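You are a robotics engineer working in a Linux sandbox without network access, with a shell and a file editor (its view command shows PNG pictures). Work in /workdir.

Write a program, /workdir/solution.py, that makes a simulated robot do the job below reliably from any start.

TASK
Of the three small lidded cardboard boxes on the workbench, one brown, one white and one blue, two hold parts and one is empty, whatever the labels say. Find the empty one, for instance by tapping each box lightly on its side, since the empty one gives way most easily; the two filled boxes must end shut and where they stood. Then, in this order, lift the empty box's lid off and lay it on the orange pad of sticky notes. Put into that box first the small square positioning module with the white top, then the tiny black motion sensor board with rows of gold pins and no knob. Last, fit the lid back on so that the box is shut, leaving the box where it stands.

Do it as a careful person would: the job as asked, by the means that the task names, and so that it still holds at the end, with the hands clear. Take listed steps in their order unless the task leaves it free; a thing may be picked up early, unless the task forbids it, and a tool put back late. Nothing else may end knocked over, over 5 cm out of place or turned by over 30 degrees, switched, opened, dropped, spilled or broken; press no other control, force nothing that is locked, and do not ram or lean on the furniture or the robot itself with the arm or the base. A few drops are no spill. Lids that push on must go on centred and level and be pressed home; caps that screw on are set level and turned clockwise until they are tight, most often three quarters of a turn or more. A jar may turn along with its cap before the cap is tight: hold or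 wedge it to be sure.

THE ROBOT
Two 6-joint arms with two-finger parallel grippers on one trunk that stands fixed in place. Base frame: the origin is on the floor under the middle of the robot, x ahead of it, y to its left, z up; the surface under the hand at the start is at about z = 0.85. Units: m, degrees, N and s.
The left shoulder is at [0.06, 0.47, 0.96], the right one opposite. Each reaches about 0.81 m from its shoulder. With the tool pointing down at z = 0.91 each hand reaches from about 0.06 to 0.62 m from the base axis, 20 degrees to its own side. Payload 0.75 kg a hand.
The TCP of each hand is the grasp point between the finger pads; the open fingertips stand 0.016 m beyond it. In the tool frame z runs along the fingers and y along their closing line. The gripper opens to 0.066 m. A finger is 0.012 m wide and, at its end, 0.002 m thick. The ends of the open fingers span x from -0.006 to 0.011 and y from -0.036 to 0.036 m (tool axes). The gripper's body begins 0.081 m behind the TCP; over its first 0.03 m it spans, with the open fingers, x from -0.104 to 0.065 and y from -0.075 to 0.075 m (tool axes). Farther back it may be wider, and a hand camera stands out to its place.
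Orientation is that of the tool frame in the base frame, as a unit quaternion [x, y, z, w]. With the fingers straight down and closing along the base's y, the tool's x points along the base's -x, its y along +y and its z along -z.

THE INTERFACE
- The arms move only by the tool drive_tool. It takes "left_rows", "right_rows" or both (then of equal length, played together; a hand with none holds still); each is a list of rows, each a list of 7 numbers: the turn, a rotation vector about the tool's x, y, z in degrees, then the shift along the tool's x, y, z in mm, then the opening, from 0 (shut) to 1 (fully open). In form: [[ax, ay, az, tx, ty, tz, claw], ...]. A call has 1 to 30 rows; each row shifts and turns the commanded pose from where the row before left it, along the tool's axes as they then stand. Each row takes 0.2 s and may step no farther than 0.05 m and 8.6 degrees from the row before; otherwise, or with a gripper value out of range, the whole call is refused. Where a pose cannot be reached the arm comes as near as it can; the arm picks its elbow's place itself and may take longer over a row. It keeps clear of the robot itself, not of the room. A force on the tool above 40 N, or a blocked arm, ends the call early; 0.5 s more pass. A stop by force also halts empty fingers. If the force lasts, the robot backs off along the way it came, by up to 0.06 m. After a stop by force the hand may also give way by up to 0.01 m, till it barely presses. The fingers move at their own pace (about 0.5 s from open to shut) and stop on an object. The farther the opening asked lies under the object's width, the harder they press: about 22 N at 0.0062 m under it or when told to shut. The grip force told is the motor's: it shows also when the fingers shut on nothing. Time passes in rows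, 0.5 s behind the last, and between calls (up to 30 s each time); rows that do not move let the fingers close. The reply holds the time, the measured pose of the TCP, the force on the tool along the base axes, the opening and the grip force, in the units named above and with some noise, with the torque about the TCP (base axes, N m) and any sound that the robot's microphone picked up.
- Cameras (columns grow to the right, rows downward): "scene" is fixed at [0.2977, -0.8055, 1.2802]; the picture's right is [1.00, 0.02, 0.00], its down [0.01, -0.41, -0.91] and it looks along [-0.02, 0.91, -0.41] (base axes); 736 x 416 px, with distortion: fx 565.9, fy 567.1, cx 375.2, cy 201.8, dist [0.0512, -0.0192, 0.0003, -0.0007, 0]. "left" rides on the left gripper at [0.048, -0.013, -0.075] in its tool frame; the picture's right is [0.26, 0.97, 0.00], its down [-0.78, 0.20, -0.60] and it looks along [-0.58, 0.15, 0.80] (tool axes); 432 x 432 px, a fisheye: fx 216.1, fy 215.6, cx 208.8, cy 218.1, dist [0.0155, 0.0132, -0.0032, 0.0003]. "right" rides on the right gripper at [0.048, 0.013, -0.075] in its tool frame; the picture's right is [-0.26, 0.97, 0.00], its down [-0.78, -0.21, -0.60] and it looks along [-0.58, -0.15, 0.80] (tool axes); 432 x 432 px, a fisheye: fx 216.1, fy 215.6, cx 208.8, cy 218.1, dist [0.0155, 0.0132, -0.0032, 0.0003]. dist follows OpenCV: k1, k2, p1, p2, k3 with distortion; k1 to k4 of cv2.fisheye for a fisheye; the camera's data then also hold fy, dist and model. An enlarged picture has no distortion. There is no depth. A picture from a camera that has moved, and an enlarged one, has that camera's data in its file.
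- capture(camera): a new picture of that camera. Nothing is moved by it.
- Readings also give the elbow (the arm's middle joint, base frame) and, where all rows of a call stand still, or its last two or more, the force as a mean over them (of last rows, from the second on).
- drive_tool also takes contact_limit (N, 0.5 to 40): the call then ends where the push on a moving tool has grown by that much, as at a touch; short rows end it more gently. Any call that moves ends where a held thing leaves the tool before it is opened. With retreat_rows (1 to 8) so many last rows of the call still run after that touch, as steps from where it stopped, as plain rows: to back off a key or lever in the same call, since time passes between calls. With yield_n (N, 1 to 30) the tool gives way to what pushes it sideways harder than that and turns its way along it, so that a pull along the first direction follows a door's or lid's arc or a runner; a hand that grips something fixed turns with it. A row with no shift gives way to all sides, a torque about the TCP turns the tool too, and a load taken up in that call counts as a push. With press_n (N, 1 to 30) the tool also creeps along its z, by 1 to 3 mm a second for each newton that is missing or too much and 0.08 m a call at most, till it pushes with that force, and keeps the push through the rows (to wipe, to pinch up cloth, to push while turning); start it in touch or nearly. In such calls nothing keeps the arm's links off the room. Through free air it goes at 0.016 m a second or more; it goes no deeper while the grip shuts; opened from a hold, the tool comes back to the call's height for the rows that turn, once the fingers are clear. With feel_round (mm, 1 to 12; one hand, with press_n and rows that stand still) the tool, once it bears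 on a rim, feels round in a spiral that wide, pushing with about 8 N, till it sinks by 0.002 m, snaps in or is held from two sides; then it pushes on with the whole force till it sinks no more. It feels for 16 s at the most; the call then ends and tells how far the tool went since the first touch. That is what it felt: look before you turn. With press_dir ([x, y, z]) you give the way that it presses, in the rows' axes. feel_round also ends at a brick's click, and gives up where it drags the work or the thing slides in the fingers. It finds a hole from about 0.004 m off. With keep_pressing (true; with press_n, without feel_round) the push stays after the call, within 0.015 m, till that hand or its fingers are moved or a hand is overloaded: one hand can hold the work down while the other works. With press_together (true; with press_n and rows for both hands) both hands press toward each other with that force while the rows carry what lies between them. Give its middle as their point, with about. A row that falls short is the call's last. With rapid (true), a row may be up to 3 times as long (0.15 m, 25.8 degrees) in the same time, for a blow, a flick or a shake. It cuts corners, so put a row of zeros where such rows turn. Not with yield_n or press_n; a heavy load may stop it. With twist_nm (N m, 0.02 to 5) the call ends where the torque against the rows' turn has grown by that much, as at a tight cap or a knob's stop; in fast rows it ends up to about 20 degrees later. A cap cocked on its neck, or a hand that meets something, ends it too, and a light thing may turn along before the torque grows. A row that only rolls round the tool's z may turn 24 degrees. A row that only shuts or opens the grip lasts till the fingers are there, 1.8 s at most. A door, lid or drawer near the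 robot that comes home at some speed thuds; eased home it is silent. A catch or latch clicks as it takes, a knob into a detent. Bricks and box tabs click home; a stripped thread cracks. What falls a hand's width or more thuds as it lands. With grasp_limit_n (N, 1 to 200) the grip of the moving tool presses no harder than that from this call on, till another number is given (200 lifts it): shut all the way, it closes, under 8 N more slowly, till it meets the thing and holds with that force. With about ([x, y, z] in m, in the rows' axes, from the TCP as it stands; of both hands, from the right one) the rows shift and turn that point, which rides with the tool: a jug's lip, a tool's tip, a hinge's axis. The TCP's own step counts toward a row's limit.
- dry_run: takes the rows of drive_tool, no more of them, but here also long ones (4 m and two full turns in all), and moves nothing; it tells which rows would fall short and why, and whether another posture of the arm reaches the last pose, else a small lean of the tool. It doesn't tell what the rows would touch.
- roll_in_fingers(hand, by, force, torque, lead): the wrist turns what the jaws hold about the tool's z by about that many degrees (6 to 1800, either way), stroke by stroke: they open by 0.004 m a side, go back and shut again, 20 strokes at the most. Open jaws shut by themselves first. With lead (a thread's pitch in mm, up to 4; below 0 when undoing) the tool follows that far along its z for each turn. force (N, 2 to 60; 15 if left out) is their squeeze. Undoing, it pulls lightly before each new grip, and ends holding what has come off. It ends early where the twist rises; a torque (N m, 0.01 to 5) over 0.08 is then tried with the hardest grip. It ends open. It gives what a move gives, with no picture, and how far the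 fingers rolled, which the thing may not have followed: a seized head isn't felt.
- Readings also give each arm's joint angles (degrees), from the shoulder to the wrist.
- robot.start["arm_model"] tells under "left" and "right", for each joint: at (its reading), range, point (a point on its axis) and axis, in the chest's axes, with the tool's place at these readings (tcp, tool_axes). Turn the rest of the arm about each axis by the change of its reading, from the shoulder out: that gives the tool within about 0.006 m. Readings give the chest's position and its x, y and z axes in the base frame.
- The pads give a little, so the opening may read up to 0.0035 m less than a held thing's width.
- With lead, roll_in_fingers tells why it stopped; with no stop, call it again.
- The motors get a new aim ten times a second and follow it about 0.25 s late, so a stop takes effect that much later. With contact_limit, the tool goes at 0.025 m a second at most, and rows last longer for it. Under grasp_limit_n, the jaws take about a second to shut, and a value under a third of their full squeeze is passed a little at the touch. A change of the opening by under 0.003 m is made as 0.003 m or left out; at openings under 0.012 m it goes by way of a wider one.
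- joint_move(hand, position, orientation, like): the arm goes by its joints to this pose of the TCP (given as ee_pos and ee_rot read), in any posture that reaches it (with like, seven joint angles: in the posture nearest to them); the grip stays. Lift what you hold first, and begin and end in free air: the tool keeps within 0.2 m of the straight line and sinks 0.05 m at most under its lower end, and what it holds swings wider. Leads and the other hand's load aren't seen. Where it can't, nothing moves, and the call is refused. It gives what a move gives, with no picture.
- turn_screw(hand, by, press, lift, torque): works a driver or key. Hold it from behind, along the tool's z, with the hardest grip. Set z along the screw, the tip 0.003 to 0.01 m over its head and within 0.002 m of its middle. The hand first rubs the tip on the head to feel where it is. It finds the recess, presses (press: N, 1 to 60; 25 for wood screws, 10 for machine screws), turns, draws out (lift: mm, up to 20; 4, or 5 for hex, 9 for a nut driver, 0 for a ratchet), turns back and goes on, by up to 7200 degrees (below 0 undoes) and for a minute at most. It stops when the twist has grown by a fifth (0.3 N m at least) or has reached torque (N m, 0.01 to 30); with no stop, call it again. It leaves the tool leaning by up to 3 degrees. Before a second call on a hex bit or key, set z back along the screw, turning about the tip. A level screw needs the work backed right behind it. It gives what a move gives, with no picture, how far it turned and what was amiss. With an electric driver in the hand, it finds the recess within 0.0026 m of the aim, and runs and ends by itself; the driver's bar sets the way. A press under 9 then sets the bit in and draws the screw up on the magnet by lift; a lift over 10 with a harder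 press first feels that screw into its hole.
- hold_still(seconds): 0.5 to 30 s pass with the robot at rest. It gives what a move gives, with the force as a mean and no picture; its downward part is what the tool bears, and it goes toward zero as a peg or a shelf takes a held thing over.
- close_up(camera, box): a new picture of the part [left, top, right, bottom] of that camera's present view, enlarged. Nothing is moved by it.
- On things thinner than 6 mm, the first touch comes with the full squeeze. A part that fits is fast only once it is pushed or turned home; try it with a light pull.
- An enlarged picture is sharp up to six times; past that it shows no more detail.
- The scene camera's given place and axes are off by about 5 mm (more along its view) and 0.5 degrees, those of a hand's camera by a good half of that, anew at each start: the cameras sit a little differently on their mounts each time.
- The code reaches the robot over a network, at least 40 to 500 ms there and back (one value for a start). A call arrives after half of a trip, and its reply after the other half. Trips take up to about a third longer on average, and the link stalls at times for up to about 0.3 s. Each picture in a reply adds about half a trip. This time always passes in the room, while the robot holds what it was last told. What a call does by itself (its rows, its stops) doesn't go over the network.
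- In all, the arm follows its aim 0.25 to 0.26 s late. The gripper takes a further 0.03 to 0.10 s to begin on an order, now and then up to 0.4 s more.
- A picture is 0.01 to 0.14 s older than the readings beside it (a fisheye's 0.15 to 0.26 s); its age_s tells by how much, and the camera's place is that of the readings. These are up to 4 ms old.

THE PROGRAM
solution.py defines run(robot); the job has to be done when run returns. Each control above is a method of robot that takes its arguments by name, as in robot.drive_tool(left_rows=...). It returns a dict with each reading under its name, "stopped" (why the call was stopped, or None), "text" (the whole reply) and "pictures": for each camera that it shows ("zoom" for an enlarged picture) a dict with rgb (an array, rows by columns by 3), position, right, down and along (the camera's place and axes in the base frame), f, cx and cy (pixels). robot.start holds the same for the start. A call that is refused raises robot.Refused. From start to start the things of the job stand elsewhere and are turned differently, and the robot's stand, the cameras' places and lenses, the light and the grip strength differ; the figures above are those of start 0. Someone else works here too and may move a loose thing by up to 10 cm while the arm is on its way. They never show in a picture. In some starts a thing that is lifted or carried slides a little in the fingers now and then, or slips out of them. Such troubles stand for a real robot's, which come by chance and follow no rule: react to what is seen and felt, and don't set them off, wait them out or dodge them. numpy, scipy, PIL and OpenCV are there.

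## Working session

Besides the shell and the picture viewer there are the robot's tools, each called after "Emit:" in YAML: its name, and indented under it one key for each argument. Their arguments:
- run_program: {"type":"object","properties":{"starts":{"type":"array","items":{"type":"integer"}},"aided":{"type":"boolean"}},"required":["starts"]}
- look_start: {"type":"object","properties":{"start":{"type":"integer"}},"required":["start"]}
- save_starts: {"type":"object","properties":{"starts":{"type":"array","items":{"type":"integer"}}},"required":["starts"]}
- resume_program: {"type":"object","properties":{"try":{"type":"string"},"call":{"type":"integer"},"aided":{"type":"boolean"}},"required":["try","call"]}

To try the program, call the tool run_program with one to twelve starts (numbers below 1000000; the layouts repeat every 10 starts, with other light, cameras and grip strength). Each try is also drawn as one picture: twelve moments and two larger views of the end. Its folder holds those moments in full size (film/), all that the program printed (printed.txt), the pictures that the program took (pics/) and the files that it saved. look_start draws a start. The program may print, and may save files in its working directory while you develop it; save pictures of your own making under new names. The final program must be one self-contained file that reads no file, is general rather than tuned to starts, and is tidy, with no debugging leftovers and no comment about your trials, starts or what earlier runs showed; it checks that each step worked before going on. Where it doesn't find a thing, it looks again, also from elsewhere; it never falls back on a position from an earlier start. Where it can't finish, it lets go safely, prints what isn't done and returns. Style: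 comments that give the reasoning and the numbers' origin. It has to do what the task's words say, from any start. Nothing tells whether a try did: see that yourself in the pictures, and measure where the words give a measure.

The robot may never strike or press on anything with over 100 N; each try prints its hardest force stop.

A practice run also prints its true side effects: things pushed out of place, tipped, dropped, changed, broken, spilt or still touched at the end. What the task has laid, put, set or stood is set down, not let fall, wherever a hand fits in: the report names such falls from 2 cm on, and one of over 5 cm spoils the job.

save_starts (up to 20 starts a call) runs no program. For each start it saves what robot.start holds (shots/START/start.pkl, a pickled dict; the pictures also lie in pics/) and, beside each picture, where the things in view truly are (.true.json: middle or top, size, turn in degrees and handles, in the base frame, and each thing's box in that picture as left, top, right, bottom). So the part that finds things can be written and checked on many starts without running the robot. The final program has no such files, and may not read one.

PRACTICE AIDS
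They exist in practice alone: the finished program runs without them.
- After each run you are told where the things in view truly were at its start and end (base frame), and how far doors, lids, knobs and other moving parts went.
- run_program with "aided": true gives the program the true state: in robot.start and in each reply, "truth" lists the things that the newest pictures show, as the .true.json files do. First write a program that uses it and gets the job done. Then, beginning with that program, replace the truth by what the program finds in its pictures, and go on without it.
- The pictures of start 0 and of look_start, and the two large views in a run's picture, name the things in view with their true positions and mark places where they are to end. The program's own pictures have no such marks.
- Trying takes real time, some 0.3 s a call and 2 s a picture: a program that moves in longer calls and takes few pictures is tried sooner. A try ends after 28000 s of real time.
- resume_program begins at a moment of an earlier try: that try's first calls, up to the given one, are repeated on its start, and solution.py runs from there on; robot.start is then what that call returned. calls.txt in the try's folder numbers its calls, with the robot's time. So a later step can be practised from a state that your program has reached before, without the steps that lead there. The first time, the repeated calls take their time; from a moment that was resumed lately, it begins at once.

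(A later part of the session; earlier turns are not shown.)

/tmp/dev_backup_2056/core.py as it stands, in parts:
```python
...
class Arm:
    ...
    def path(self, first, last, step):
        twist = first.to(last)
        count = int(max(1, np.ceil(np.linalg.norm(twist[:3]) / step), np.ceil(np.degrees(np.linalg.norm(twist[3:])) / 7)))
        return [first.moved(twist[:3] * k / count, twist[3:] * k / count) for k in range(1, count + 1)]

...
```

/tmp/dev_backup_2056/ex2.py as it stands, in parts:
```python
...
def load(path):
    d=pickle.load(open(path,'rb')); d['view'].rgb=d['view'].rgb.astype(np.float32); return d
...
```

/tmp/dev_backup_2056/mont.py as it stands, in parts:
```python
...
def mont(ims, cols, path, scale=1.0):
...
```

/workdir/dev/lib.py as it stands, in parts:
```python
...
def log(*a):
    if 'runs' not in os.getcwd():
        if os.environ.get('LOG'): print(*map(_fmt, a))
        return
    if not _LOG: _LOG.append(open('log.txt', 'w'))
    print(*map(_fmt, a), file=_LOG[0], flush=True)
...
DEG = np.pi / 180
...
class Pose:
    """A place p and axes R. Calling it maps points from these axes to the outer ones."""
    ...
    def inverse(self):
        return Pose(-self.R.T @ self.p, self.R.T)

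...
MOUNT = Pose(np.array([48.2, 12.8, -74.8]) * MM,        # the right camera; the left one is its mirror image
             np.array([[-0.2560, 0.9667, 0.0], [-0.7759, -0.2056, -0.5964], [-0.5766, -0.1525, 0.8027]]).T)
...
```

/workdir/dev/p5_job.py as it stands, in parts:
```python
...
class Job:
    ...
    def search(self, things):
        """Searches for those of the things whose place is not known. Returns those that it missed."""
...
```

View /workdir/dev/m1.png

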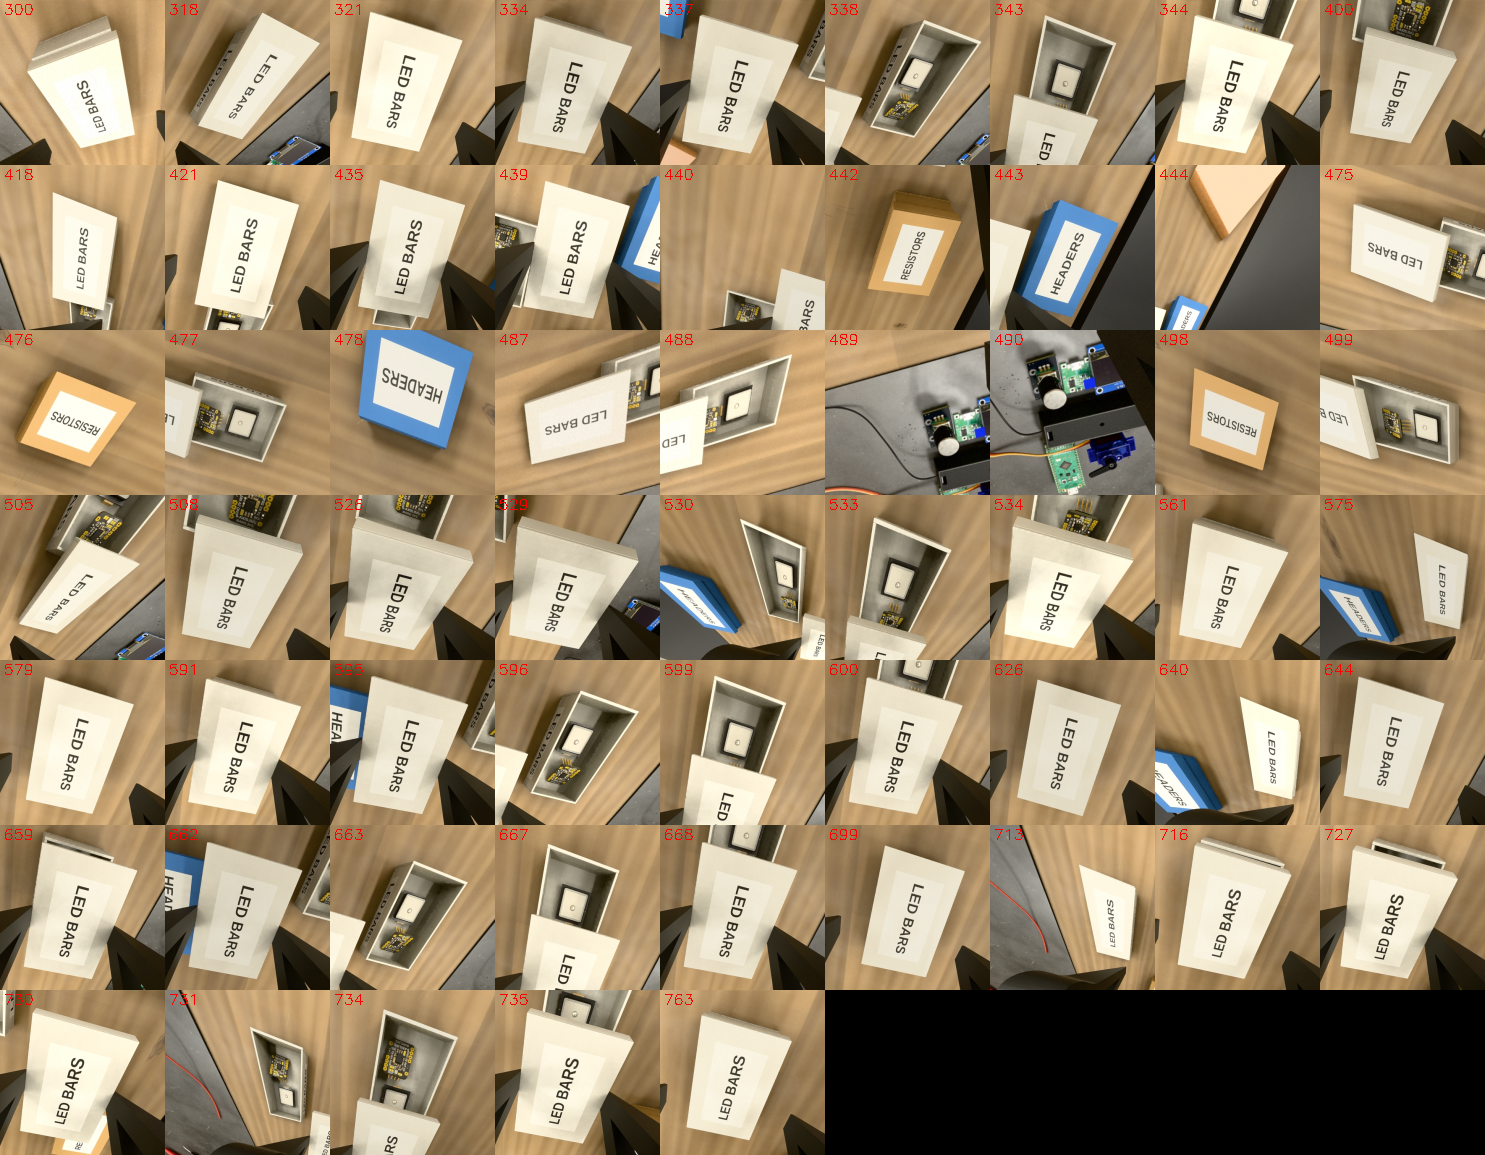

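```bash
cd /workdir/dev && sh build.sh && cat build.sh && ls ../runs/058_start223/film && grep -n "" ../runs/058_start223/calls.txt | sed -n '318,375p' | awk -F: '{print $2}' | tr '\n' '|' | sed 's/ s drive_tool//g'; sed -n '/def fit_lid/,/check_lid(box.lid, box)/p' p5_job.py | grep -n log; cat e_step4.py | head -50
```

```text
cd /workdir/dev; cat p[0-9]_*.py > lib.py; cp lib.py ../solution.py
00_0s.png
01_43s.png
02_88s.png
03_127s.png
04_181s.png
05_254s.png
06_321s.png
07_442s.png
08_610s.png
09_752s.png
10_886s.png
11_1033s.png
318 471.1|319 473.3|320 474.0|321 476.2|322 476.9|323 477.7|324 479.8|325 480.6|326 482.8|327 483.5|328 484.3|329 486.4|330 487.2|331 489.3|332 490.1|333 492.3|334 493.1|335 495.3|336 496.0|337 498.2|338 498.9|339 499.7|340 501.8|341 502.6|342 504.8|343 505.5|344 506.3|345 509.4|346 510.2|347 513.2|348 513.9|349 516.1|350 516.8|351 519.0|352 519.8|353 522.5|354 523.3|355 525.5|356 526.3|357 526.3 s close_up|358 528.5|359 529.3|360 530.1|361 530.9 s joint_move|362 532.0|363 532.8|364 537.9|365 538.7|366 539.4|367 540.2 s joint_move|368 546.6|369 547.4|370 548.1|371 548.9|372 550.0|373 550.8|374 550.9 s close_up|375 553.5|
def run(robot):
    start = dict(robot.start); robot.start.update(pickle.load(open('/workdir/shots/151/start.pkl', 'rb')) | {k: v for k, v in start.items() if k.startswith('right_')})
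    arm = Arm(robot, 'right'); arm.opening = 0; arm.roll = 0
    arm.aim = arm.read.moved(arm.jacobian(arm.joints) @ arm.lag(arm.read)[0])
    base = arm.pose
    def at(s, dz): return Pose(base.p + np.array([s, s, dz]) * MM, base.R)
    try:
        for name, dz, slide in PLAN:
            zs = []
            for k in range(6):
                for p in ((at(-11, dz), at(0, dz)) if slide else (at(0, dz), at(0, 0))):
                    arm.move(p, step=4 * MM, touching=True); zs.append((arm.pose.p[2] - base.p[2]) / MM)
            print(name, dz, 'ok', np.array(zs))
    except Trouble as t:
        print(name, dz, 'FLIP at', k, np.array(zs), str(t)[30:90])
```

Emit:
run_program:
  starts: [223,230]

```text
start 223: the program ran to its end; ended at 421 s after 277 calls; force stops 0; side effects: none; picture: runs/059_start223/film.png
truly, at the start (base frame, m): box lid middle [0.38, 0.044, 0.869], turned -90.0 degrees; sticky notes middle [0.256, -0.132, 0.855], turned -22.0 degrees; positioning module middle [0.328, 0.102, 0.853], turned 42.0 degrees; parts box middle [0.38, 0.044, 0.861], turned -90.0 degrees; motion sensor board middle [0.392, -0.116, 0.856], turned -65.0 degrees; box lid middle [0.28, 0.204, 0.869], turned -90.0 degrees; parts box middle [0.28, 0.204, 0.861], turned -90.0 degrees; box lid middle [0.25, 0.044, 0.869], turned -90.0 degrees; parts box middle [0.25, 0.044, 0.861], turned -90.0 degrees; black lead middle [0.499, -0.083, 0.864]; red lead middle [0.503, 0.095, 0.865]; encoder knob middle [0.509, -0.031, 0.875], turned to 0.0 degrees (shut 0.0, open 360.0); rotary encoder middle [0.513, -0.031, 0.859], turned -87.0 degrees; display module middle [0.513, 0.016, 0.854], turned -88.0 degrees; charger board middle [0.516,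 -0.01, 0.854], turned -89.0 degrees; servo lead middle [0.561, -0.118, 0.856]
truly, at the end (base frame, m): box lid middle [0.379, 0.045, 0.869], turned -90.0 degrees; sticky notes middle [0.256, -0.132, 0.855], turned -22.0 degrees; positioning module middle [0.379, 0.056, 0.855], turned -1.0 degrees; parts box middle [0.38, 0.046, 0.861], turned -90.0 degrees; motion sensor board middle [0.383, 0.031, 0.858], turned 1.0 degrees; box lid middle [0.28, 0.204, 0.869], turned -90.0 degrees; parts box middle [0.28, 0.204, 0.861], turned -90.0 degrees; probe lead middle [0.542, 0.474, 0.857]; brass tip cleaner middle [0.56, -0.56, 0.863], turned -90.0 degrees; soldering iron middle [0.629, -0.475, 0.891], turned 0.0 degrees; iron cord middle [0.551, -0.632, 0.857]; probe lead middle [0.61, 0.445, 0.86]; solder spool middle [0.57, -0.655, 0.888], turned to -0.0 degrees (shut 0.0, open 360.0); solder reel stand middle [0.57, -0.655, 0.874], turned -90.0 degrees; test probe middle [0.615, 0.315, 0.857], turned -90.0 degrees; header board middle [0.63, -0.345, 0.858], turned -90.0 degrees
truly, parts that move: encoder knob turns from 0 (shut) to 360 (open) degrees: 0 at the start, 0 to 0 on the way, 0 at the end; meter dial turns from -60 (shut) to 60 (open) degrees: -60 at the start, -60 to -60 on the way, -60 at the end; servo tester switch turns from -12 (shut) to 12 (open) degrees: -12 at the start, -12 to -12 on the way, -12 at the end; solder spool turns from 0 (shut) to 360 (open) degrees: -0 at the start, -0 to -0 on the way, -0 at the end
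The white box is empty.
Done: both parts are in the white box, and it is shut.

start 230: the program ran to its end; ended at 395 s after 274 calls; force stops 0; side effects: none; picture: runs/059_start230/film.png
truly, at the start (base frame, m): box lid middle [0.43, -0.017, 0.869], turned -90.0 degrees; sticky notes middle [0.384, -0.257, 0.855], turned 122.0 degrees; positioning module middle [0.415, 0.071, 0.853], turned 20.0 degrees; parts box middle [0.43, -0.017, 0.861], turned -90.0 degrees; motion sensor board middle [0.426, -0.13, 0.856], turned 70.0 degrees; box lid middle [0.3, -0.017, 0.869], turned -90.0 degrees; box lid middle [0.33, 0.143, 0.869], turned -90.0 degrees; parts box middle [0.3, -0.017, 0.861], turned -90.0 degrees; parts box middle [0.33, 0.143, 0.861], turned -90.0 degrees; encoder knob middle [0.559, 0.019, 0.875], turned to 0.0 degrees (shut 0.0, open 360.0); black lead middle [0.549, -0.033, 0.864]; red lead middle [0.553, 0.145, 0.865]; display module middle [0.563, 0.066, 0.854], turned -88.0 degrees; rotary encoder middle [0.563, 0.019, 0.859], turned -87.0 degrees; charger board middle [0.566, 0.04, 0.854], turned -89.0 degrees; servo plug middle [0.623, -0.186, 0.853], turned 0.0 degrees
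truly, at the end (base frame, m): box lid middle [0.429, -0.016, 0.869], turned -90.0 degrees; sticky notes middle [0.384, -0.257, 0.855], turned 122.0 degrees; positioning module middle [0.431, -0.034, 0.855], turned -2.0 degrees; parts box middle [0.429, -0.017, 0.861], turned -90.0 degrees; motion sensor board middle [0.431, 0.0, 0.858], turned 94.0 degrees; box lid middle [0.33, 0.143, 0.869], turned -90.0 degrees; parts box middle [0.33, 0.143, 0.861], turned -90.0 degrees; probe lead middle [0.592, 0.524, 0.857]; solder wire middle [0.588, -0.602, 0.876]; brass tip cleaner middle [0.61, -0.51, 0.863], turned -90.0 degrees; iron cord middle [0.601, -0.582, 0.857]; solder spool middle [0.62, -0.605, 0.888], turned to -0.0 degrees (shut 0.0, open 360.0); soldering iron middle [0.679, -0.425, 0.891], turned 0.0 degrees; solder reel stand middle [0.62, -0.605, 0.874], turned -90.0 degrees; probe lead middle [0.66, 0.495, 0.86]
truly, parts that move: encoder knob turns from 0 (shut) to 360 (open) degrees: 0 at the start, 0 to 0 on the way, 0 at the end; servo tester switch turns from -12 (shut) to 12 (open) degrees: -12 at the start, -12 to -12 on the way, -12 at the end; solder spool turns from 0 (shut) to 360 (open) degrees: -0 at the start, -0 to -0 on the way, -0 at the end; servo tester dial turns from -90 (shut) to 90 (open) degrees: 0 at the start, 0 to 0 on the way, 0 at the end
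The white box is empty.
Done: both parts are in the white box, and it is shut.
```

```bash
cd /workdir/dev && sed -n '296,318p' ../runs/058_start223/calls.txt | tr '\n' '|' | sed 's/ s drive_tool//g'; cat > e_at.py <<'EOF'
import numpy as np, cv2
def run(robot):
    s = robot.start
    for side in ("left", "right"):
        if s[side + "_ee_pos"][2] < 1.0:
            print(side, s[side + "_ee_pos"], s[side + "_ee_rot"], s[side + "_ft_force"], s[side + "_grip_width"])
            robot.capture(camera=side)
    r = robot.capture(camera="scene")
    T = r["truth"]; T = T["things"] if isinstance(T, dict) else T
    for t in T:
        if t["name"] in ("box lid", "parts box") and t["centre"][0] > .33:
            print(t["name"], t["centre"], "z", t["foot_top_z"], "tilt", t["tilt"], "yaw", t["yaw"])
EOF
cp e_at.py ../solution.py
```

```text
296 447.1|297 447.1 s close_up|298 447.3 s close_up|299 449.0|300 449.8|301 450.5|302 451.3|303 451.3 s close_up|304 451.4 s close_up|305 454.3|306 455.0|307 457.2|308 457.9|309 460.1|310 460.9|311 463.0|312 463.8|313 464.5|314 466.7|315 467.4|316 468.2|317 470.3|318 471.1|
```

Emit:
resume_program:
  try: "058_start223"
  call: 341
  aided: true

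```text
start 223: the program ran to its end; ended at 503 s after 2 calls; force stops 0; side effects: parts box was pushed out of place; parts box lid is still touched; picture: runs/060_start223/film.png
truly, at the start (base frame, m): box lid middle [0.38, 0.044, 0.869], turned -90.0 degrees; sticky notes middle [0.256, -0.132, 0.855], turned -22.0 degrees; positioning module middle [0.328, 0.102, 0.853], turned 42.0 degrees; parts box middle [0.38, 0.044, 0.861], turned -90.0 degrees; motion sensor board middle [0.392, -0.116, 0.856], turned -65.0 degrees; box lid middle [0.28, 0.204, 0.869], turned -90.0 degrees; parts box middle [0.28, 0.204, 0.861], turned -90.0 degrees; box lid middle [0.25, 0.044, 0.869], turned -90.0 degrees; parts box middle [0.25, 0.044, 0.861], turned -90.0 degrees; black lead middle [0.499, -0.083, 0.864]; red lead middle [0.503, 0.095, 0.865]; encoder knob middle [0.509, -0.031, 0.875], turned to 0.0 degrees (shut 0.0, open 360.0); rotary encoder middle [0.513, -0.031, 0.859], turned -87.0 degrees; display module middle [0.513, 0.016, 0.854], turned -88.0 degrees; charger board middle [0.516, -0.01, 0.854], turned -89.0 degrees; servo lead middle [0.561, -0.118, 0.856]
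truly, at the end (base frame, m): 
truly, parts that move: encoder knob turns from 0 (shut) to 360 (open) degrees: 0 at the start, 0 to 0 on the way, 0 at the end; meter dial turns from -60 (shut) to 60 (open) degrees: -60 at the start, -60 to -60 on the way, -60 at the end; servo tester switch turns from -12 (shut) to 12 (open) degrees: -12 at the start, -12 to -12 on the way, -12 at the end
left [0.3839, 0.0528, 0.8979] [0.681, 0.727, 0.055, 0.065] [7.5, -11.3, 1.3] 0.0478
```

```bash
cd /workdir/dev && ls ../runs/060_start223/pics | tail -8; cat > e_at.py <<'EOF'
import numpy as np, cv2
def run(robot):
    s = robot.start
    for side in ("left", "right"):
        if s[side + "_ee_pos"][2] < 1.0:
            print(side, s[side + "_ee_pos"], s[side + "_ee_rot"], s[side + "_ft_force"], s[side + "_grip_width"])
            r = robot.capture(camera=side)
    T = r["truth"]; T = T["things"] if isinstance(T, dict) else T
    for t in T:
        if t["name"] in ("box lid", "parts box") and t["centre"][0] > .33:
            print(t["name"], t["centre"], "z", t["foot_top_z"], "tilt", t["tilt"], "yaw", t["yaw"])
EOF
cp e_at.py ../solution.py
```

```text
385_left.json
385_left.png
386_scene.json
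386_scene.png
```

Emit:
resume_program:
  try: "058_start223"
  call: 318
  aided: true

```text
start 223: the program ran to its end; ended at 471 s after 1 calls; force stops 0; side effects: parts box was pushed out of place; parts box lid is still touched; picture: runs/061_start223/film.png
truly, at the start (base frame, m): box lid middle [0.38, 0.044, 0.869], turned -90.0 degrees; sticky notes middle [0.256, -0.132, 0.855], turned -22.0 degrees; positioning module middle [0.328, 0.102, 0.853], turned 42.0 degrees; parts box middle [0.38, 0.044, 0.861], turned -90.0 degrees; motion sensor board middle [0.392, -0.116, 0.856], turned -65.0 degrees; box lid middle [0.28, 0.204, 0.869], turned -90.0 degrees; parts box middle [0.28, 0.204, 0.861], turned -90.0 degrees; box lid middle [0.25, 0.044, 0.869], turned -90.0 degrees; parts box middle [0.25, 0.044, 0.861], turned -90.0 degrees; black lead middle [0.499, -0.083, 0.864]; red lead middle [0.503, 0.095, 0.865]; encoder knob middle [0.509, -0.031, 0.875], turned to 0.0 degrees (shut 0.0, open 360.0); rotary encoder middle [0.513, -0.031, 0.859], turned -87.0 degrees; display module middle [0.513, 0.016, 0.854], turned -88.0 degrees; charger board middle [0.516, -0.01, 0.854], turned -89.0 degrees; servo lead middle [0.561, -0.118, 0.856]
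truly, at the end (base frame, m): 
truly, parts that move: encoder knob turns from 0 (shut) to 360 (open) degrees: 0 at the start, 0 to 0 on the way, 0 at the end; meter dial turns from -60 (shut) to 60 (open) degrees: -60 at the start, -60 to -60 on the way, -60 at the end; servo tester switch turns from -12 (shut) to 12 (open) degrees: -12 at the start, -12 to -12 on the way, -12 at the end
left [0.3783, 0.0581, 0.9015] [0.681, 0.727, 0.056, 0.064] [5.9, -9.3, 2.8] 0.0478
```

Emit:
resume_program:
  try: "058_start223"
  call: 330
  aided: true

```text
start 223: the program ran to its end; ended at 487 s after 1 calls; force stops 0; side effects: parts box was pushed out of place; parts box lid is still touched; picture: runs/062_start223/film.png
truly, at the start (base frame, m): box lid middle [0.38, 0.044, 0.869], turned -90.0 degrees; sticky notes middle [0.256, -0.132, 0.855], turned -22.0 degrees; positioning module middle [0.328, 0.102, 0.853], turned 42.0 degrees; parts box middle [0.38, 0.044, 0.861], turned -90.0 degrees; motion sensor board middle [0.392, -0.116, 0.856], turned -65.0 degrees; box lid middle [0.28, 0.204, 0.869], turned -90.0 degrees; parts box middle [0.28, 0.204, 0.861], turned -90.0 degrees; box lid middle [0.25, 0.044, 0.869], turned -90.0 degrees; parts box middle [0.25, 0.044, 0.861], turned -90.0 degrees; black lead middle [0.499, -0.083, 0.864]; red lead middle [0.503, 0.095, 0.865]; encoder knob middle [0.509, -0.031, 0.875], turned to 0.0 degrees (shut 0.0, open 360.0); rotary encoder middle [0.513, -0.031, 0.859], turned -87.0 degrees; display module middle [0.513, 0.016, 0.854], turned -88.0 degrees; charger board middle [0.516, -0.01, 0.854], turned -89.0 degrees; servo lead middle [0.561, -0.118, 0.856]
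truly, at the end (base frame, m): 
truly, parts that move: encoder knob turns from 0 (shut) to 360 (open) degrees: 0 at the start, 0 to 0 on the way, 0 at the end
left [0.3788, 0.0577, 0.8986] [0.679, 0.729, 0.055, 0.067] [0.1, 0.9, -1.0] 0.0478
```

```bash
cd /workdir/dev && python3 - <<'EOF'
import glob,cv2,json; from mont import mont
ims=[]
for r in ('061','062','060'):
    f=glob.glob(f'/workdir/runs/{r}_start223/pics/*left.png')[0]; print(f); ims.append(cv2.imread(f))
for r in ('061','062','060'):
    f=sorted(glob.glob(f'/workdir/runs/{r}_start223/film/*'))[-1]; i=cv2.imread(f); print(f,i.shape); ims.append(cv2.resize(i,(432,432*i.shape[0]//i.shape[1])))
mont(ims,3,'m1.png')
EOF
cat ../runs/061_start223/printed.txt
```

```text
/workdir/runs/061_start223/pics/361_left.png
/workdir/runs/062_start223/pics/375_left.png
/workdir/runs/060_start223/pics/385_left.png
/workdir/runs/061_start223/film/11_471s.png (400, 640, 3)
/workdir/runs/062_start223/film/11_487s.png (400, 640, 3)
/workdir/runs/060_start223/film/11_503s.png (400, 640, 3)
left [0.3783, 0.0581, 0.9015] [0.681, 0.727, 0.056, 0.064] [5.9, -9.3, 2.8] 0.0478
```

View /workdir/dev/m1.png

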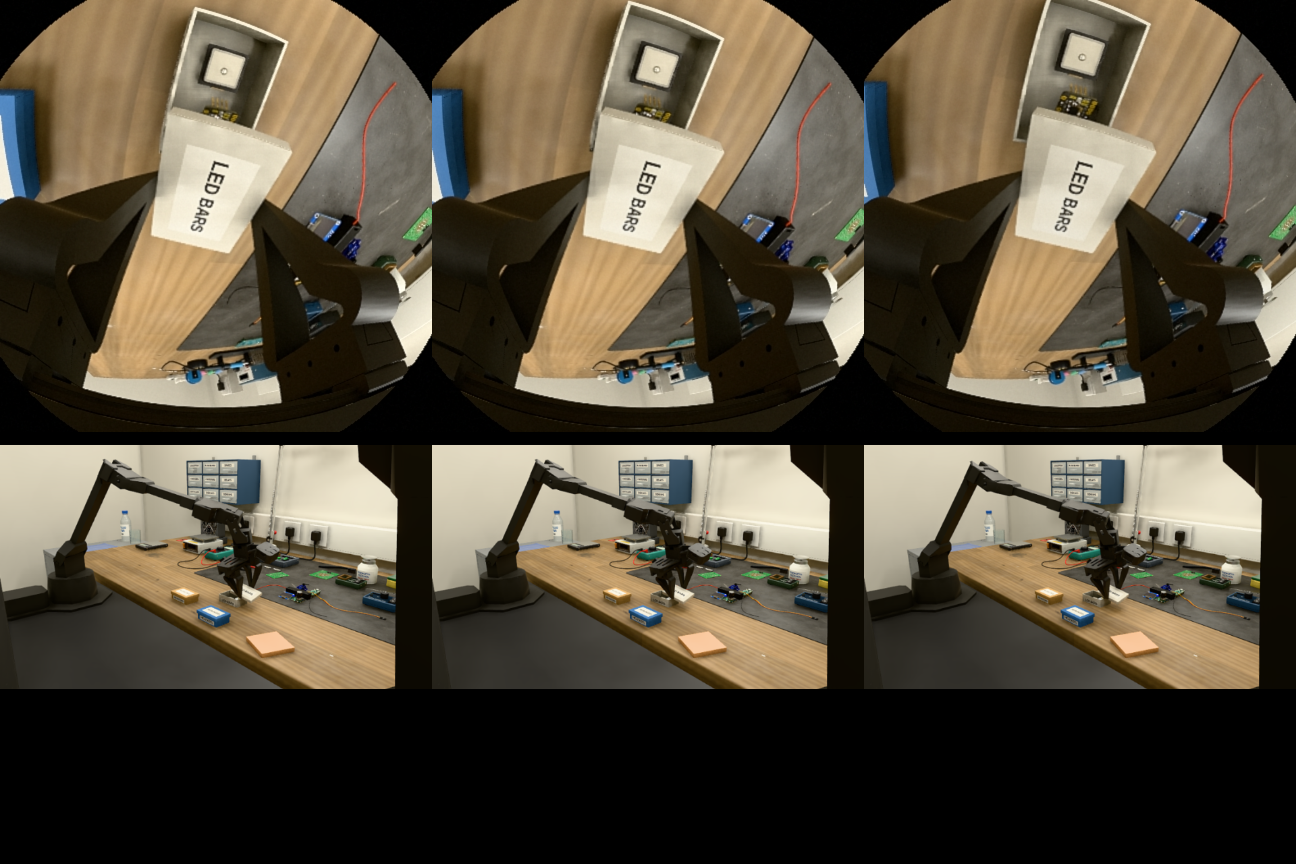

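```bash
cd /workdir/dev && cat > e_at.py <<'EOF'
import numpy as np, cv2
def run(robot):
    s = robot.start
    for side in ("left", "right"):
        if s[side + "_ee_pos"][2] < 1.0:
            print(side, s[side + "_ee_pos"], s[side + "_ee_rot"], s[side + "_ft_force"], s[side + "_grip_width"], s[side + "_joint angles"])
            r = robot.capture(camera=side)
    print(s["text"][:600])
EOF
cp e_at.py ../solution.py; python3 - <<'EOF'
import json
for n in (338,343,344): print(n, open(f'/workdir/runs/058_start223/pics/{n}_zoom.json').read()[:170])
for f in ('061_start223/pics/361','062_start223/pics/375'): print(open(f'/workdir/runs/{f}_left.json').read()[:170])
EOF
```

```text
338 {"position": [0.3037, 0.0375, 0.998], "right": [0.9543, 0.2985, 0.0082], "down": [0.2497, -0.8128, 0.5263], "along": [0.1638, -0.5003, -0.8502], "f": 402.2, "cx": -54.6, 
343 {"position": [0.3754, 0.0486, 0.9926], "right": [0.9482, 0.3175, -0.0036], "down": [0.2732, -0.8099, 0.519], "along": [0.1619, -0.4932, -0.8548], "f": 395.5, "cx": 133.9,
344 {"position": [0.3754, 0.0487, 0.9925], "right": [0.9482, 0.3175, -0.0036], "down": [0.2732, -0.8099, 0.519], "along": [0.1619, -0.4931, -0.8548], "f": 465.3, "cx": 187.8,
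{"position": [0.3499, 0.1067, 0.972], "right": [0.9343, 0.319, 0.1589], "down": [0.1503, -0.757, 0.6359], "along": [0.3231, -0.5703, -0.7552], "f": 216.1, "cx": 208.8, "c
{"position": [0.3499, 0.1065, 0.9687], "right": [0.9327, 0.3226, 0.1614], "down": [0.15, -0.7539, 0.6396], "along": [0.328, -0.5724, -0.7515], "f": 216.1, "cx": 208.8, "c
```

Emit:
resume_program:
  try: "058_start223"
  call: 305

```text
start 223: the program ran to its end; ended at 454 s after 1 calls; force stops 0; side effects: parts box was pushed out of place; parts box lid is still touched; picture: runs/063_start223/film.png
truly, at the start (base frame, m): box lid middle [0.38, 0.044, 0.869], turned -90.0 degrees; sticky notes middle [0.256, -0.132, 0.855], turned -22.0 degrees; positioning module middle [0.328, 0.102, 0.853], turned 42.0 degrees; parts box middle [0.38, 0.044, 0.861], turned -90.0 degrees; motion sensor board middle [0.392, -0.116, 0.856], turned -65.0 degrees; box lid middle [0.28, 0.204, 0.869], turned -90.0 degrees; parts box middle [0.28, 0.204, 0.861], turned -90.0 degrees; box lid middle [0.25, 0.044, 0.869], turned -90.0 degrees; parts box middle [0.25, 0.044, 0.861], turned -90.0 degrees; black lead middle [0.499, -0.083, 0.864]; red lead middle [0.503, 0.095, 0.865]; encoder knob middle [0.509, -0.031, 0.875], turned to 0.0 degrees (shut 0.0, open 360.0); rotary encoder middle [0.513, -0.031, 0.859], turned -87.0 degrees; display module middle [0.513, 0.016, 0.854], turned -88.0 degrees; charger board middle [0.516, -0.01, 0.854], turned -89.0 degrees; servo lead middle [0.561, -0.118, 0.856]
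truly, at the end (base frame, m): 
truly, parts that move: encoder knob turns from 0 (shut) to 360 (open) degrees: 0 at the start, 0 to 0 on the way, 0 at the end; meter dial turns from -60 (shut) to 60 (open) degrees: -60 at the start, -60 to -60 on the way, -60 at the end; servo tester switch turns from -12 (shut) to 12 (open) degrees: -12 at the start, -12 to -12 on the way, -12 at the end
left [0.3748, 0.0556, 0.8987] [0.683, 0.726, 0.055, 0.064] [-8.9, 12.1, -4.6] 0.0478 [55.7, 32.7, 0.0, 73.7, -8.3, 68.1, -28.1]
clock: 454.3
left_ee_pos: [0.3748, 0.0556, 0.8987]
left_ee_rot: [0.683, 0.726, 0.055, 0.064]
left_ft_force: [-8.9, 12.1, -4.6]
left_torque: [-0.29, -0.26, -0.05]
left_grip_width: 0.0478
left_grip_force: 6.2
left_joint angles: [55.7, 32.7, 0.0, 73.7, -8.3, 68.1, -28.1]
left_elbow: [0.1791, 0.2949, 1.1798]
right_ee_pos: [0.2793, -0.45, 1.0682]
right_ee_rot: [-0.001, 1.0, 0.0, -0.006]
right_ft_force: [-2.2, -0.2, 0.3]
right_torque: [-0.01, -0.01, -0.01]
right_grip_width: 0.0657
right_grip_force: 0.1
right_joint angles: [5.1, -25.8, 0.0, 113.5, 0.1, 93.0, 5.0]
right_elbow: [-0.0169, -0.477, 1.2561
```

```bash
cd /workdir/dev
cat > t46.py <<'EOF'
import re,glob,sys,numpy as np
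allm=[];app=[]
for run in sorted(glob.glob('/workdir/runs/0[3-5]*')):
    if int(run.split('/')[-1][:3])<36: continue
    try: L=open(run+'/log.txt').read().split('\n')
    except: continue
    prev=[]
    for n,l in enumerate(L):
        m=re.match(r'  miss \[(.*)\] (\d)',l)
        if m and m[2]=='0':
            v=np.array(m[1].split(),float); allm.append((v[2],run.split('/')[-1],n))
            if L[n-1].startswith('regard') and any(x.startswith('  again') and 'box' in x for x in L[n-25:n]): app.append((v[2],run.split('/')[-1],n))
z=np.array([a[0] for a in allm]); print(len(z),np.percentile(z,[.1,1,10,50,90,99,99.9]).round(1))
print(sorted(allm,reverse=True)[:12]); print(sorted(allm)[:6])
z=np.array([a[0] for a in app]); print(len(z),np.percentile(z,[0,1,10,50,90,99,100]).round(1)); print(sorted(app,reverse=True)[:5])
EOF
python3 t46.py; grep -E "miss|STEP|plan" ../runs/059_start223/log.txt | sed -E 's/  miss //; s/ +/ /g; s/<.*>//' | tr '\n' ' ' | cut -c1-2600
python3 - <<'EOF'
import sys,json; sys.path.insert(0,'/workdir/dev')
from lib import *
mirror=np.diag([1,-1,1]); mount=Pose(mirror@MOUNT.p,mirror@MOUNT.R*[-1,1,1])
for f in ['058_start223/pics/%d_zoom'%n for n in (318,321,334,337,338,343,344,400)]+['063_start223/pics/'+__import__('os').listdir('/workdir/runs/063_start223/pics')[0].split('.')[0]]:
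    d=json.load(open(f'/workdir/runs/{f}.json')); t=Pose(d['position'],np.array([d['right'],d['down'],d['along']]).T)@mount.inverse()
    print(f[-9:],(t.p*1000).round(1),(t.R[:2,2]/DEG).round(1))
EOF
```

```text
3719 [-7.7 -4.  -1.5  0.1  2.   4.9  8.2]
[(np.float64(11.0), '043_start151', 869), (np.float64(10.9), '036_start11', 961), (np.float64(9.8), '038_start2', 874), (np.float64(8.4), '038_start2', 713), (np.float64(8.1), '039_start30', 572), (np.float64(7.8), '036_start20', 456), (np.float64(7.0), '054_start31', 1101), (np.float64(7.0), '039_start28', 1084), (np.float64(6.9), '043_start104', 66), (np.float64(6.9), '036_start19', 59), (np.float64(6.7), '043_start140', 524), (np.float64(6.5), '039_start24', 69)]
[(np.float64(-40.0), '038_start7', 615), (np.float64(-21.1), '055_start2', 596), (np.float64(-13.0), '055_start2', 590), (np.float64(-10.4), '038_start7', 571), (np.float64(-6.6), '039_start21', 4502), (np.float64(-5.9), '039_start36', 658)]
5 [-1.3 -1.2 -0.7  0.4  2.7  2.9  2.9]
[(np.float64(2.9), '036_start20', 515), (np.float64(2.5), '036_start12', 601), (np.float64(0.4), '036_start26', 715), (np.float64(0.3), '036_start19', 553), (np.float64(-1.3), '036_start10', 529)]
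STEP survey 0.00 [ 1.4 0.5 -0.2] 0 [-0.1 1.5 1.6] 0 [-0.3 0.2 0.3] 0 [ 1.2 -1.5 -2.7] 0 [ 0.2 -0.5 1. ] 0 [-0.9 -0.8 0.4] 0 [-0.2 1.8 1. ] 0 [-0.7 0.1 1.9] 0 [1. 0.3 2.8] 0 [-0.3 -0.8 -0.1] 0 [-1.3 0.6 -2.2] 0 [-1. 1.2 -0.7] 0 STEP open_if_empty white box 83.50 plan white lid 33.06 right  10.90 [ 1.6 -2.7 -2.6] 0 [ 0.8 -0.2 -1.8] 0 [1.6 1. 4.7] 0 [-2. -0.6 -2.9] 0 [ 0.4 -0.5 -0.1] 0 [ 0.6 -0.1 1.9] 0 [-0.8 -0. 0.2] 0 [-0.3 -0.1 2.9] 1 [0.3 0.3 5.2] 0 [ 1.1 -0.4 2.1] 0 [-1.3 -1.3 0.2] 0 [ 0.1 0.2 -1.4] 0 [0.9 1. 1.1] 0 [-0.9 -0.4 -1.9] 1 [0.6 1. 0.9] 1 STEP put_in positioning module white box 153.30 plan positioning module 4.97 left  17.54 [ 1.9 -0.1 1.1] 0 [ 0.7 -0.6 1.8] 0 [ 0.3 -0.7 0.5] 0 [-0.4 0.1 1.2] 0 [-0.5 0.6 0. ] 0 [-0.1 0.8 1.2] 1 [-1.4 1.6 -0.6] 0 [1.8 0.6 0.6] 0 [0.5 0.2 1.9] 0 [-0.9 -0.5 -0. ] 0 [ 0.9 -0.3 0.2] 1 [-0.3 0.4 2.9] 1 [0.3 0.6 0.6] 0 STEP put_in motion sensor board white box 217.40 plan motion sensor board 18.32 right  50.12 [2.3 0. 4.3] 0 [ 0.5 -0.9 -0.2] 0 [ 0.3 -0.7 1.4] 0 [ 0.8 1.1 -0.2] 0 [-1.1 -0.6 0.3] 0 [-0.3 -0.4 0. ] 0 [ 0.1 -0.2 1.3] 1 [-0.2 -0.6 1.5] 0 [-0.1 1. -0. ] 0 [ 1.7 1.3 -0.5] 0 [0.4 0.8 1.8] 0 [-0.6 -0.4 -1. ] 0 [-0.4 -0.2 -0.3] 1 [-0.4 0.4 0.6] 1 [ 1.2 -0.9 3.5] 0 STEP shut white box 318.60 plan white lid 34.49 right  6.34 [-0.2 2.7 0.8] 0 [-1.2 2.1 1.2] 0 [-1.8 -0.7 -0.8] 0 [-0.4 -0.4 -1.9] 0 [-0.1 -0. 0.2] 0 [ 0.1 -0.7 -0.1] 1 [0.3 0.6 0.6] 0 [ 1.2 1. -0.2] 0 [1.3 0.7 1.2] 0 [ 0.8 -0.8 -0.2] 0 [1. 0.9 1.4] 0 [ 0.2 -0.8 1.2] 0 [ 1.3 -0.9 -0.6] 0 [-1.6 -0.3 0.2] 0 [-0.3 0. -0.1] 0 [ 0.4 -0.2 0.4] 1 [-0.2 -0.7 -0.7] 1 [-1.1 -1.1 0.7] 1 [-1. -1.8 -2.6] 1 [ 0. -0.6 -0.7] 1 [-0.3 -0.4 -1.8] 1 [ 0.2 1.4 -2.2] 0 
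/318_zoom [322.6  -4.2 912.9] [-1.6 -0. ]
/321_zoom [391.8  53.3 912.4] [-1.8 -1.1]
/334_zoom [391.9  54.2 911.4] [-1.  -1.1]
/337_zoom [317.3  -3.7 919.2] [-1.   4.8]
/338_zoom [317.3  -3.7 919.3] [-1.   4.8]
/343_zoom [388.7   8.  913.5] [-1.9  5. ]
/344_zoom [388.7   8.1 913.4] [-1.9  5. ]
/400_zoom [380.1  41.6 907.5] [-1.7  5.7]
/347_left [374.9  56.7 898.6] [ 9.6 -0.4]
```

```bash
cd /workdir/dev && cat > t47.py <<'EOF'
import re,glob,sys,numpy as np
rows=[]
for run in sorted(glob.glob('/workdir/runs/0*')):
    if not int(sys.argv[1])<=int(run.split('/')[-1][:3])<=int(sys.argv[2]): continue
    try: L=open(run+'/log.txt').read().split('\n')
    except: continue
    for n,l in enumerate(L):
        if l.startswith('  again') and ' box' in l:
            e=next((k for k in range(n,len(L)) if L[k].startswith(('check','TROUBLE'))),None)
            if e is None: continue
            bad=L[e].startswith('TROUBLE') or L[e+1].startswith('TROUBLE')
            seg=L[n:e]
            ms=[re.sub(' +',' ',x[7:]) for x in seg if x.startswith('  miss')]
            free=[x for x in ms if x.endswith('0')]; 
            note=[x for x in L[:n] if x.startswith('  note')][-1]
            side=re.search('(left|right)',note)[1]
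            roll=[x.split()[-1] for x in L[:e] if x.startswith('roll '+side)][-3:]
            rise=[x.split()[-1] for x in L[:e] if x.startswith('  note') and side in x and 'box' in x][-2:]
            rows.append((bad,run.split('/')[-1].replace('start',''),l.split()[1],side[0],len(free),roll,rise,ms[len(free)-1:len(free)+2],re.sub(' +',' ',L[e])[:90]))
print(len(rows),sum(r[0] for r in rows), 'white',sum(r[2]=='white' for r in rows))
print('moves ok',np.mean([r[4] for r in rows if not r[0]]),'bad',np.mean([r[4] for r in rows if r[0]]))
for r in rows:
    if r[0]: print(*[str(x).replace("'",'') for x in r[1:]])
EOF
python3 t47.py 36 59
```

```text
51 8 white 40
moves ok 5.046511627906977 bad 5.0
036_10 white r 6 [2.85, 1.13, 1.82] [-2.82, -3.29] [[-0.4 -0.3 -0.6] 0, [-0.3 -0. 0.2] 1, [-0.1 -0.9 -5.9] 1] check white lid <[-0.4 -0.6 4.2] yaw 0.4 tilt [-6.2 -0.2]> 8.28
039_25 white r 4 [-6.01, -6.19, -5.46] [-4.32, -4.16] [[-0.1 0.4 -1. ] 0, [-0.3 -0.3 -1. ] 1, [-0.5 -1. -4.5] 1] check white lid <[-2.7 1.6 6.9] yaw 0.8 tilt [-5.4 9.2]> 14.28
039_25 white r 4 [-6.19, -5.46, -6.19] [-3.06, -3.17] [[ 0. -0.5 -0.3] 0, [ 0.1 -0.1 -1.1] 1, [ 0.7 -1.7 -3.3] 1] check white lid <[1. 0.2 4.4] yaw 0.5 tilt [ 5.8 -0.2]> 8.25
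043_151 white r 8 [-4.72, -5.42, -6.03] [-2.07, -3.92] [[0.7 0.5 0.7] 0, [ 0.7 -0.4 0.7] 1, [-0.1 -0.8 -0.3] 1] TROUBLE the right arm was stopped: stopped in row 10 (right hand): the held thing left the
054_31 white r 4 [-3.92, -7.22, -5.19] [-1.66, -2.84] [[0.3 0. 0.7] 0, [-0.8 0.7 -0.2] 1, [-0.6 0. -6. ] 1] check white lid <[-1.1 0.3 4.1] yaw -0.1 tilt [-6.5 -0.4]> 8.40
054_37 brown l 5 [-2.60, -3.29, -2.93] [-0.14, -0.65] [[-0.4 -0.4 0.1] 0, [ 0.4 -0.9 1.1] 1, [-0.4 -1.1 0.5] 1] check brown lid <[ 2.2 -1.4 3.6] yaw 0.0 tilt [6.3 0.2]> 7.80
054_40 blue r 5 [0.36, 1.93, 2.51] [-2.23, -2.70] [[0.1 0.5 0.1] 0, [-0.8 -0.4 -1.2] 1, [ 0.3 -1.1 -2.7] 1] check blue lid <[ 1.1 -0.1 3.9] yaw 0.2 tilt [5.1 0.1]> 7.27
054_40 blue r 4 [1.93, 2.51, 2.10] [-3.20, -2.93] [[-0.2 0.7 -0.3] 0, [-0.5 -0.3 -0.3] 1, [ 0.1 -1.4 -3.7] 1] check blue lid <[ 1. -0.6 3.8] yaw 0.0 tilt [ 5.4 -0.1]> 7.41
```

```bash
cd /workdir/dev && python3 - <<'EOF'
import glob,cv2; from mont import mont
fs=['058_start223/pics/300_zoom','058_start223/pics/338_zoom','058_start223/pics/343_zoom','058_start223/pics/344_zoom','063_start223/pics/347_left','061_start223/pics/361_left']
mont([cv2.imread(f'/workdir/runs/{f}.png') for f in fs],3,'m1.png',.85)
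EOF
cat > t48.py <<'EOF'
# lid's first place against the rim at the first fitting
import re,glob,sys,numpy as np
out=[]
for run in sorted(glob.glob('/workdir/runs/0*')):
    if not 36<=int(run.split('/')[-1][:3])<=59: continue
    try: L=open(run+'/log.txt').read().split('\n')
    except: continue
    P=lambda l:np.array(re.search(r'<\[(.*?)\] yaw (\S+)',l)[1].split()+[re.search(r'yaw (\S+)',l)[1]],float)
    g=next((n for n,l in enumerate(L) if l.startswith('gripped white lid')),None)
    a=next((n for n,l in enumerate(L) if l.startswith('  again white box')),None)
    if g and a:
        p=[l for l in L[:g] if l.startswith('  note white lid')][-1]; q=[l for l in L[:a+4] if l.startswith('  note white box')][-1]
        d=P(q)-P(p); out.append((round(np.hypot(*d[:2]),1),round((d[3]+90)%180-90,1),('left' in p)==('left' in q)))
print(sorted((float(a),float(b),c) for a,b,c in out)[::-1][:14],len(out))
EOF
python3 t48.py
```

```text
[(4.3, 3.6, True), (4.2, 0.5, True), (2.8, 0.7, True), (2.7, 1.1, True), (2.5, -1.8, True), (2.4, 0.6, True), (2.4, -0.5, True), (2.2, -0.6, True), (2.0, -0.4, True), (1.9, 0.4, True), (1.8, -0.8, True), (1.6, -0.3, True), (1.4, 2.6, True), (1.4, -0.5, True)] 36
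```

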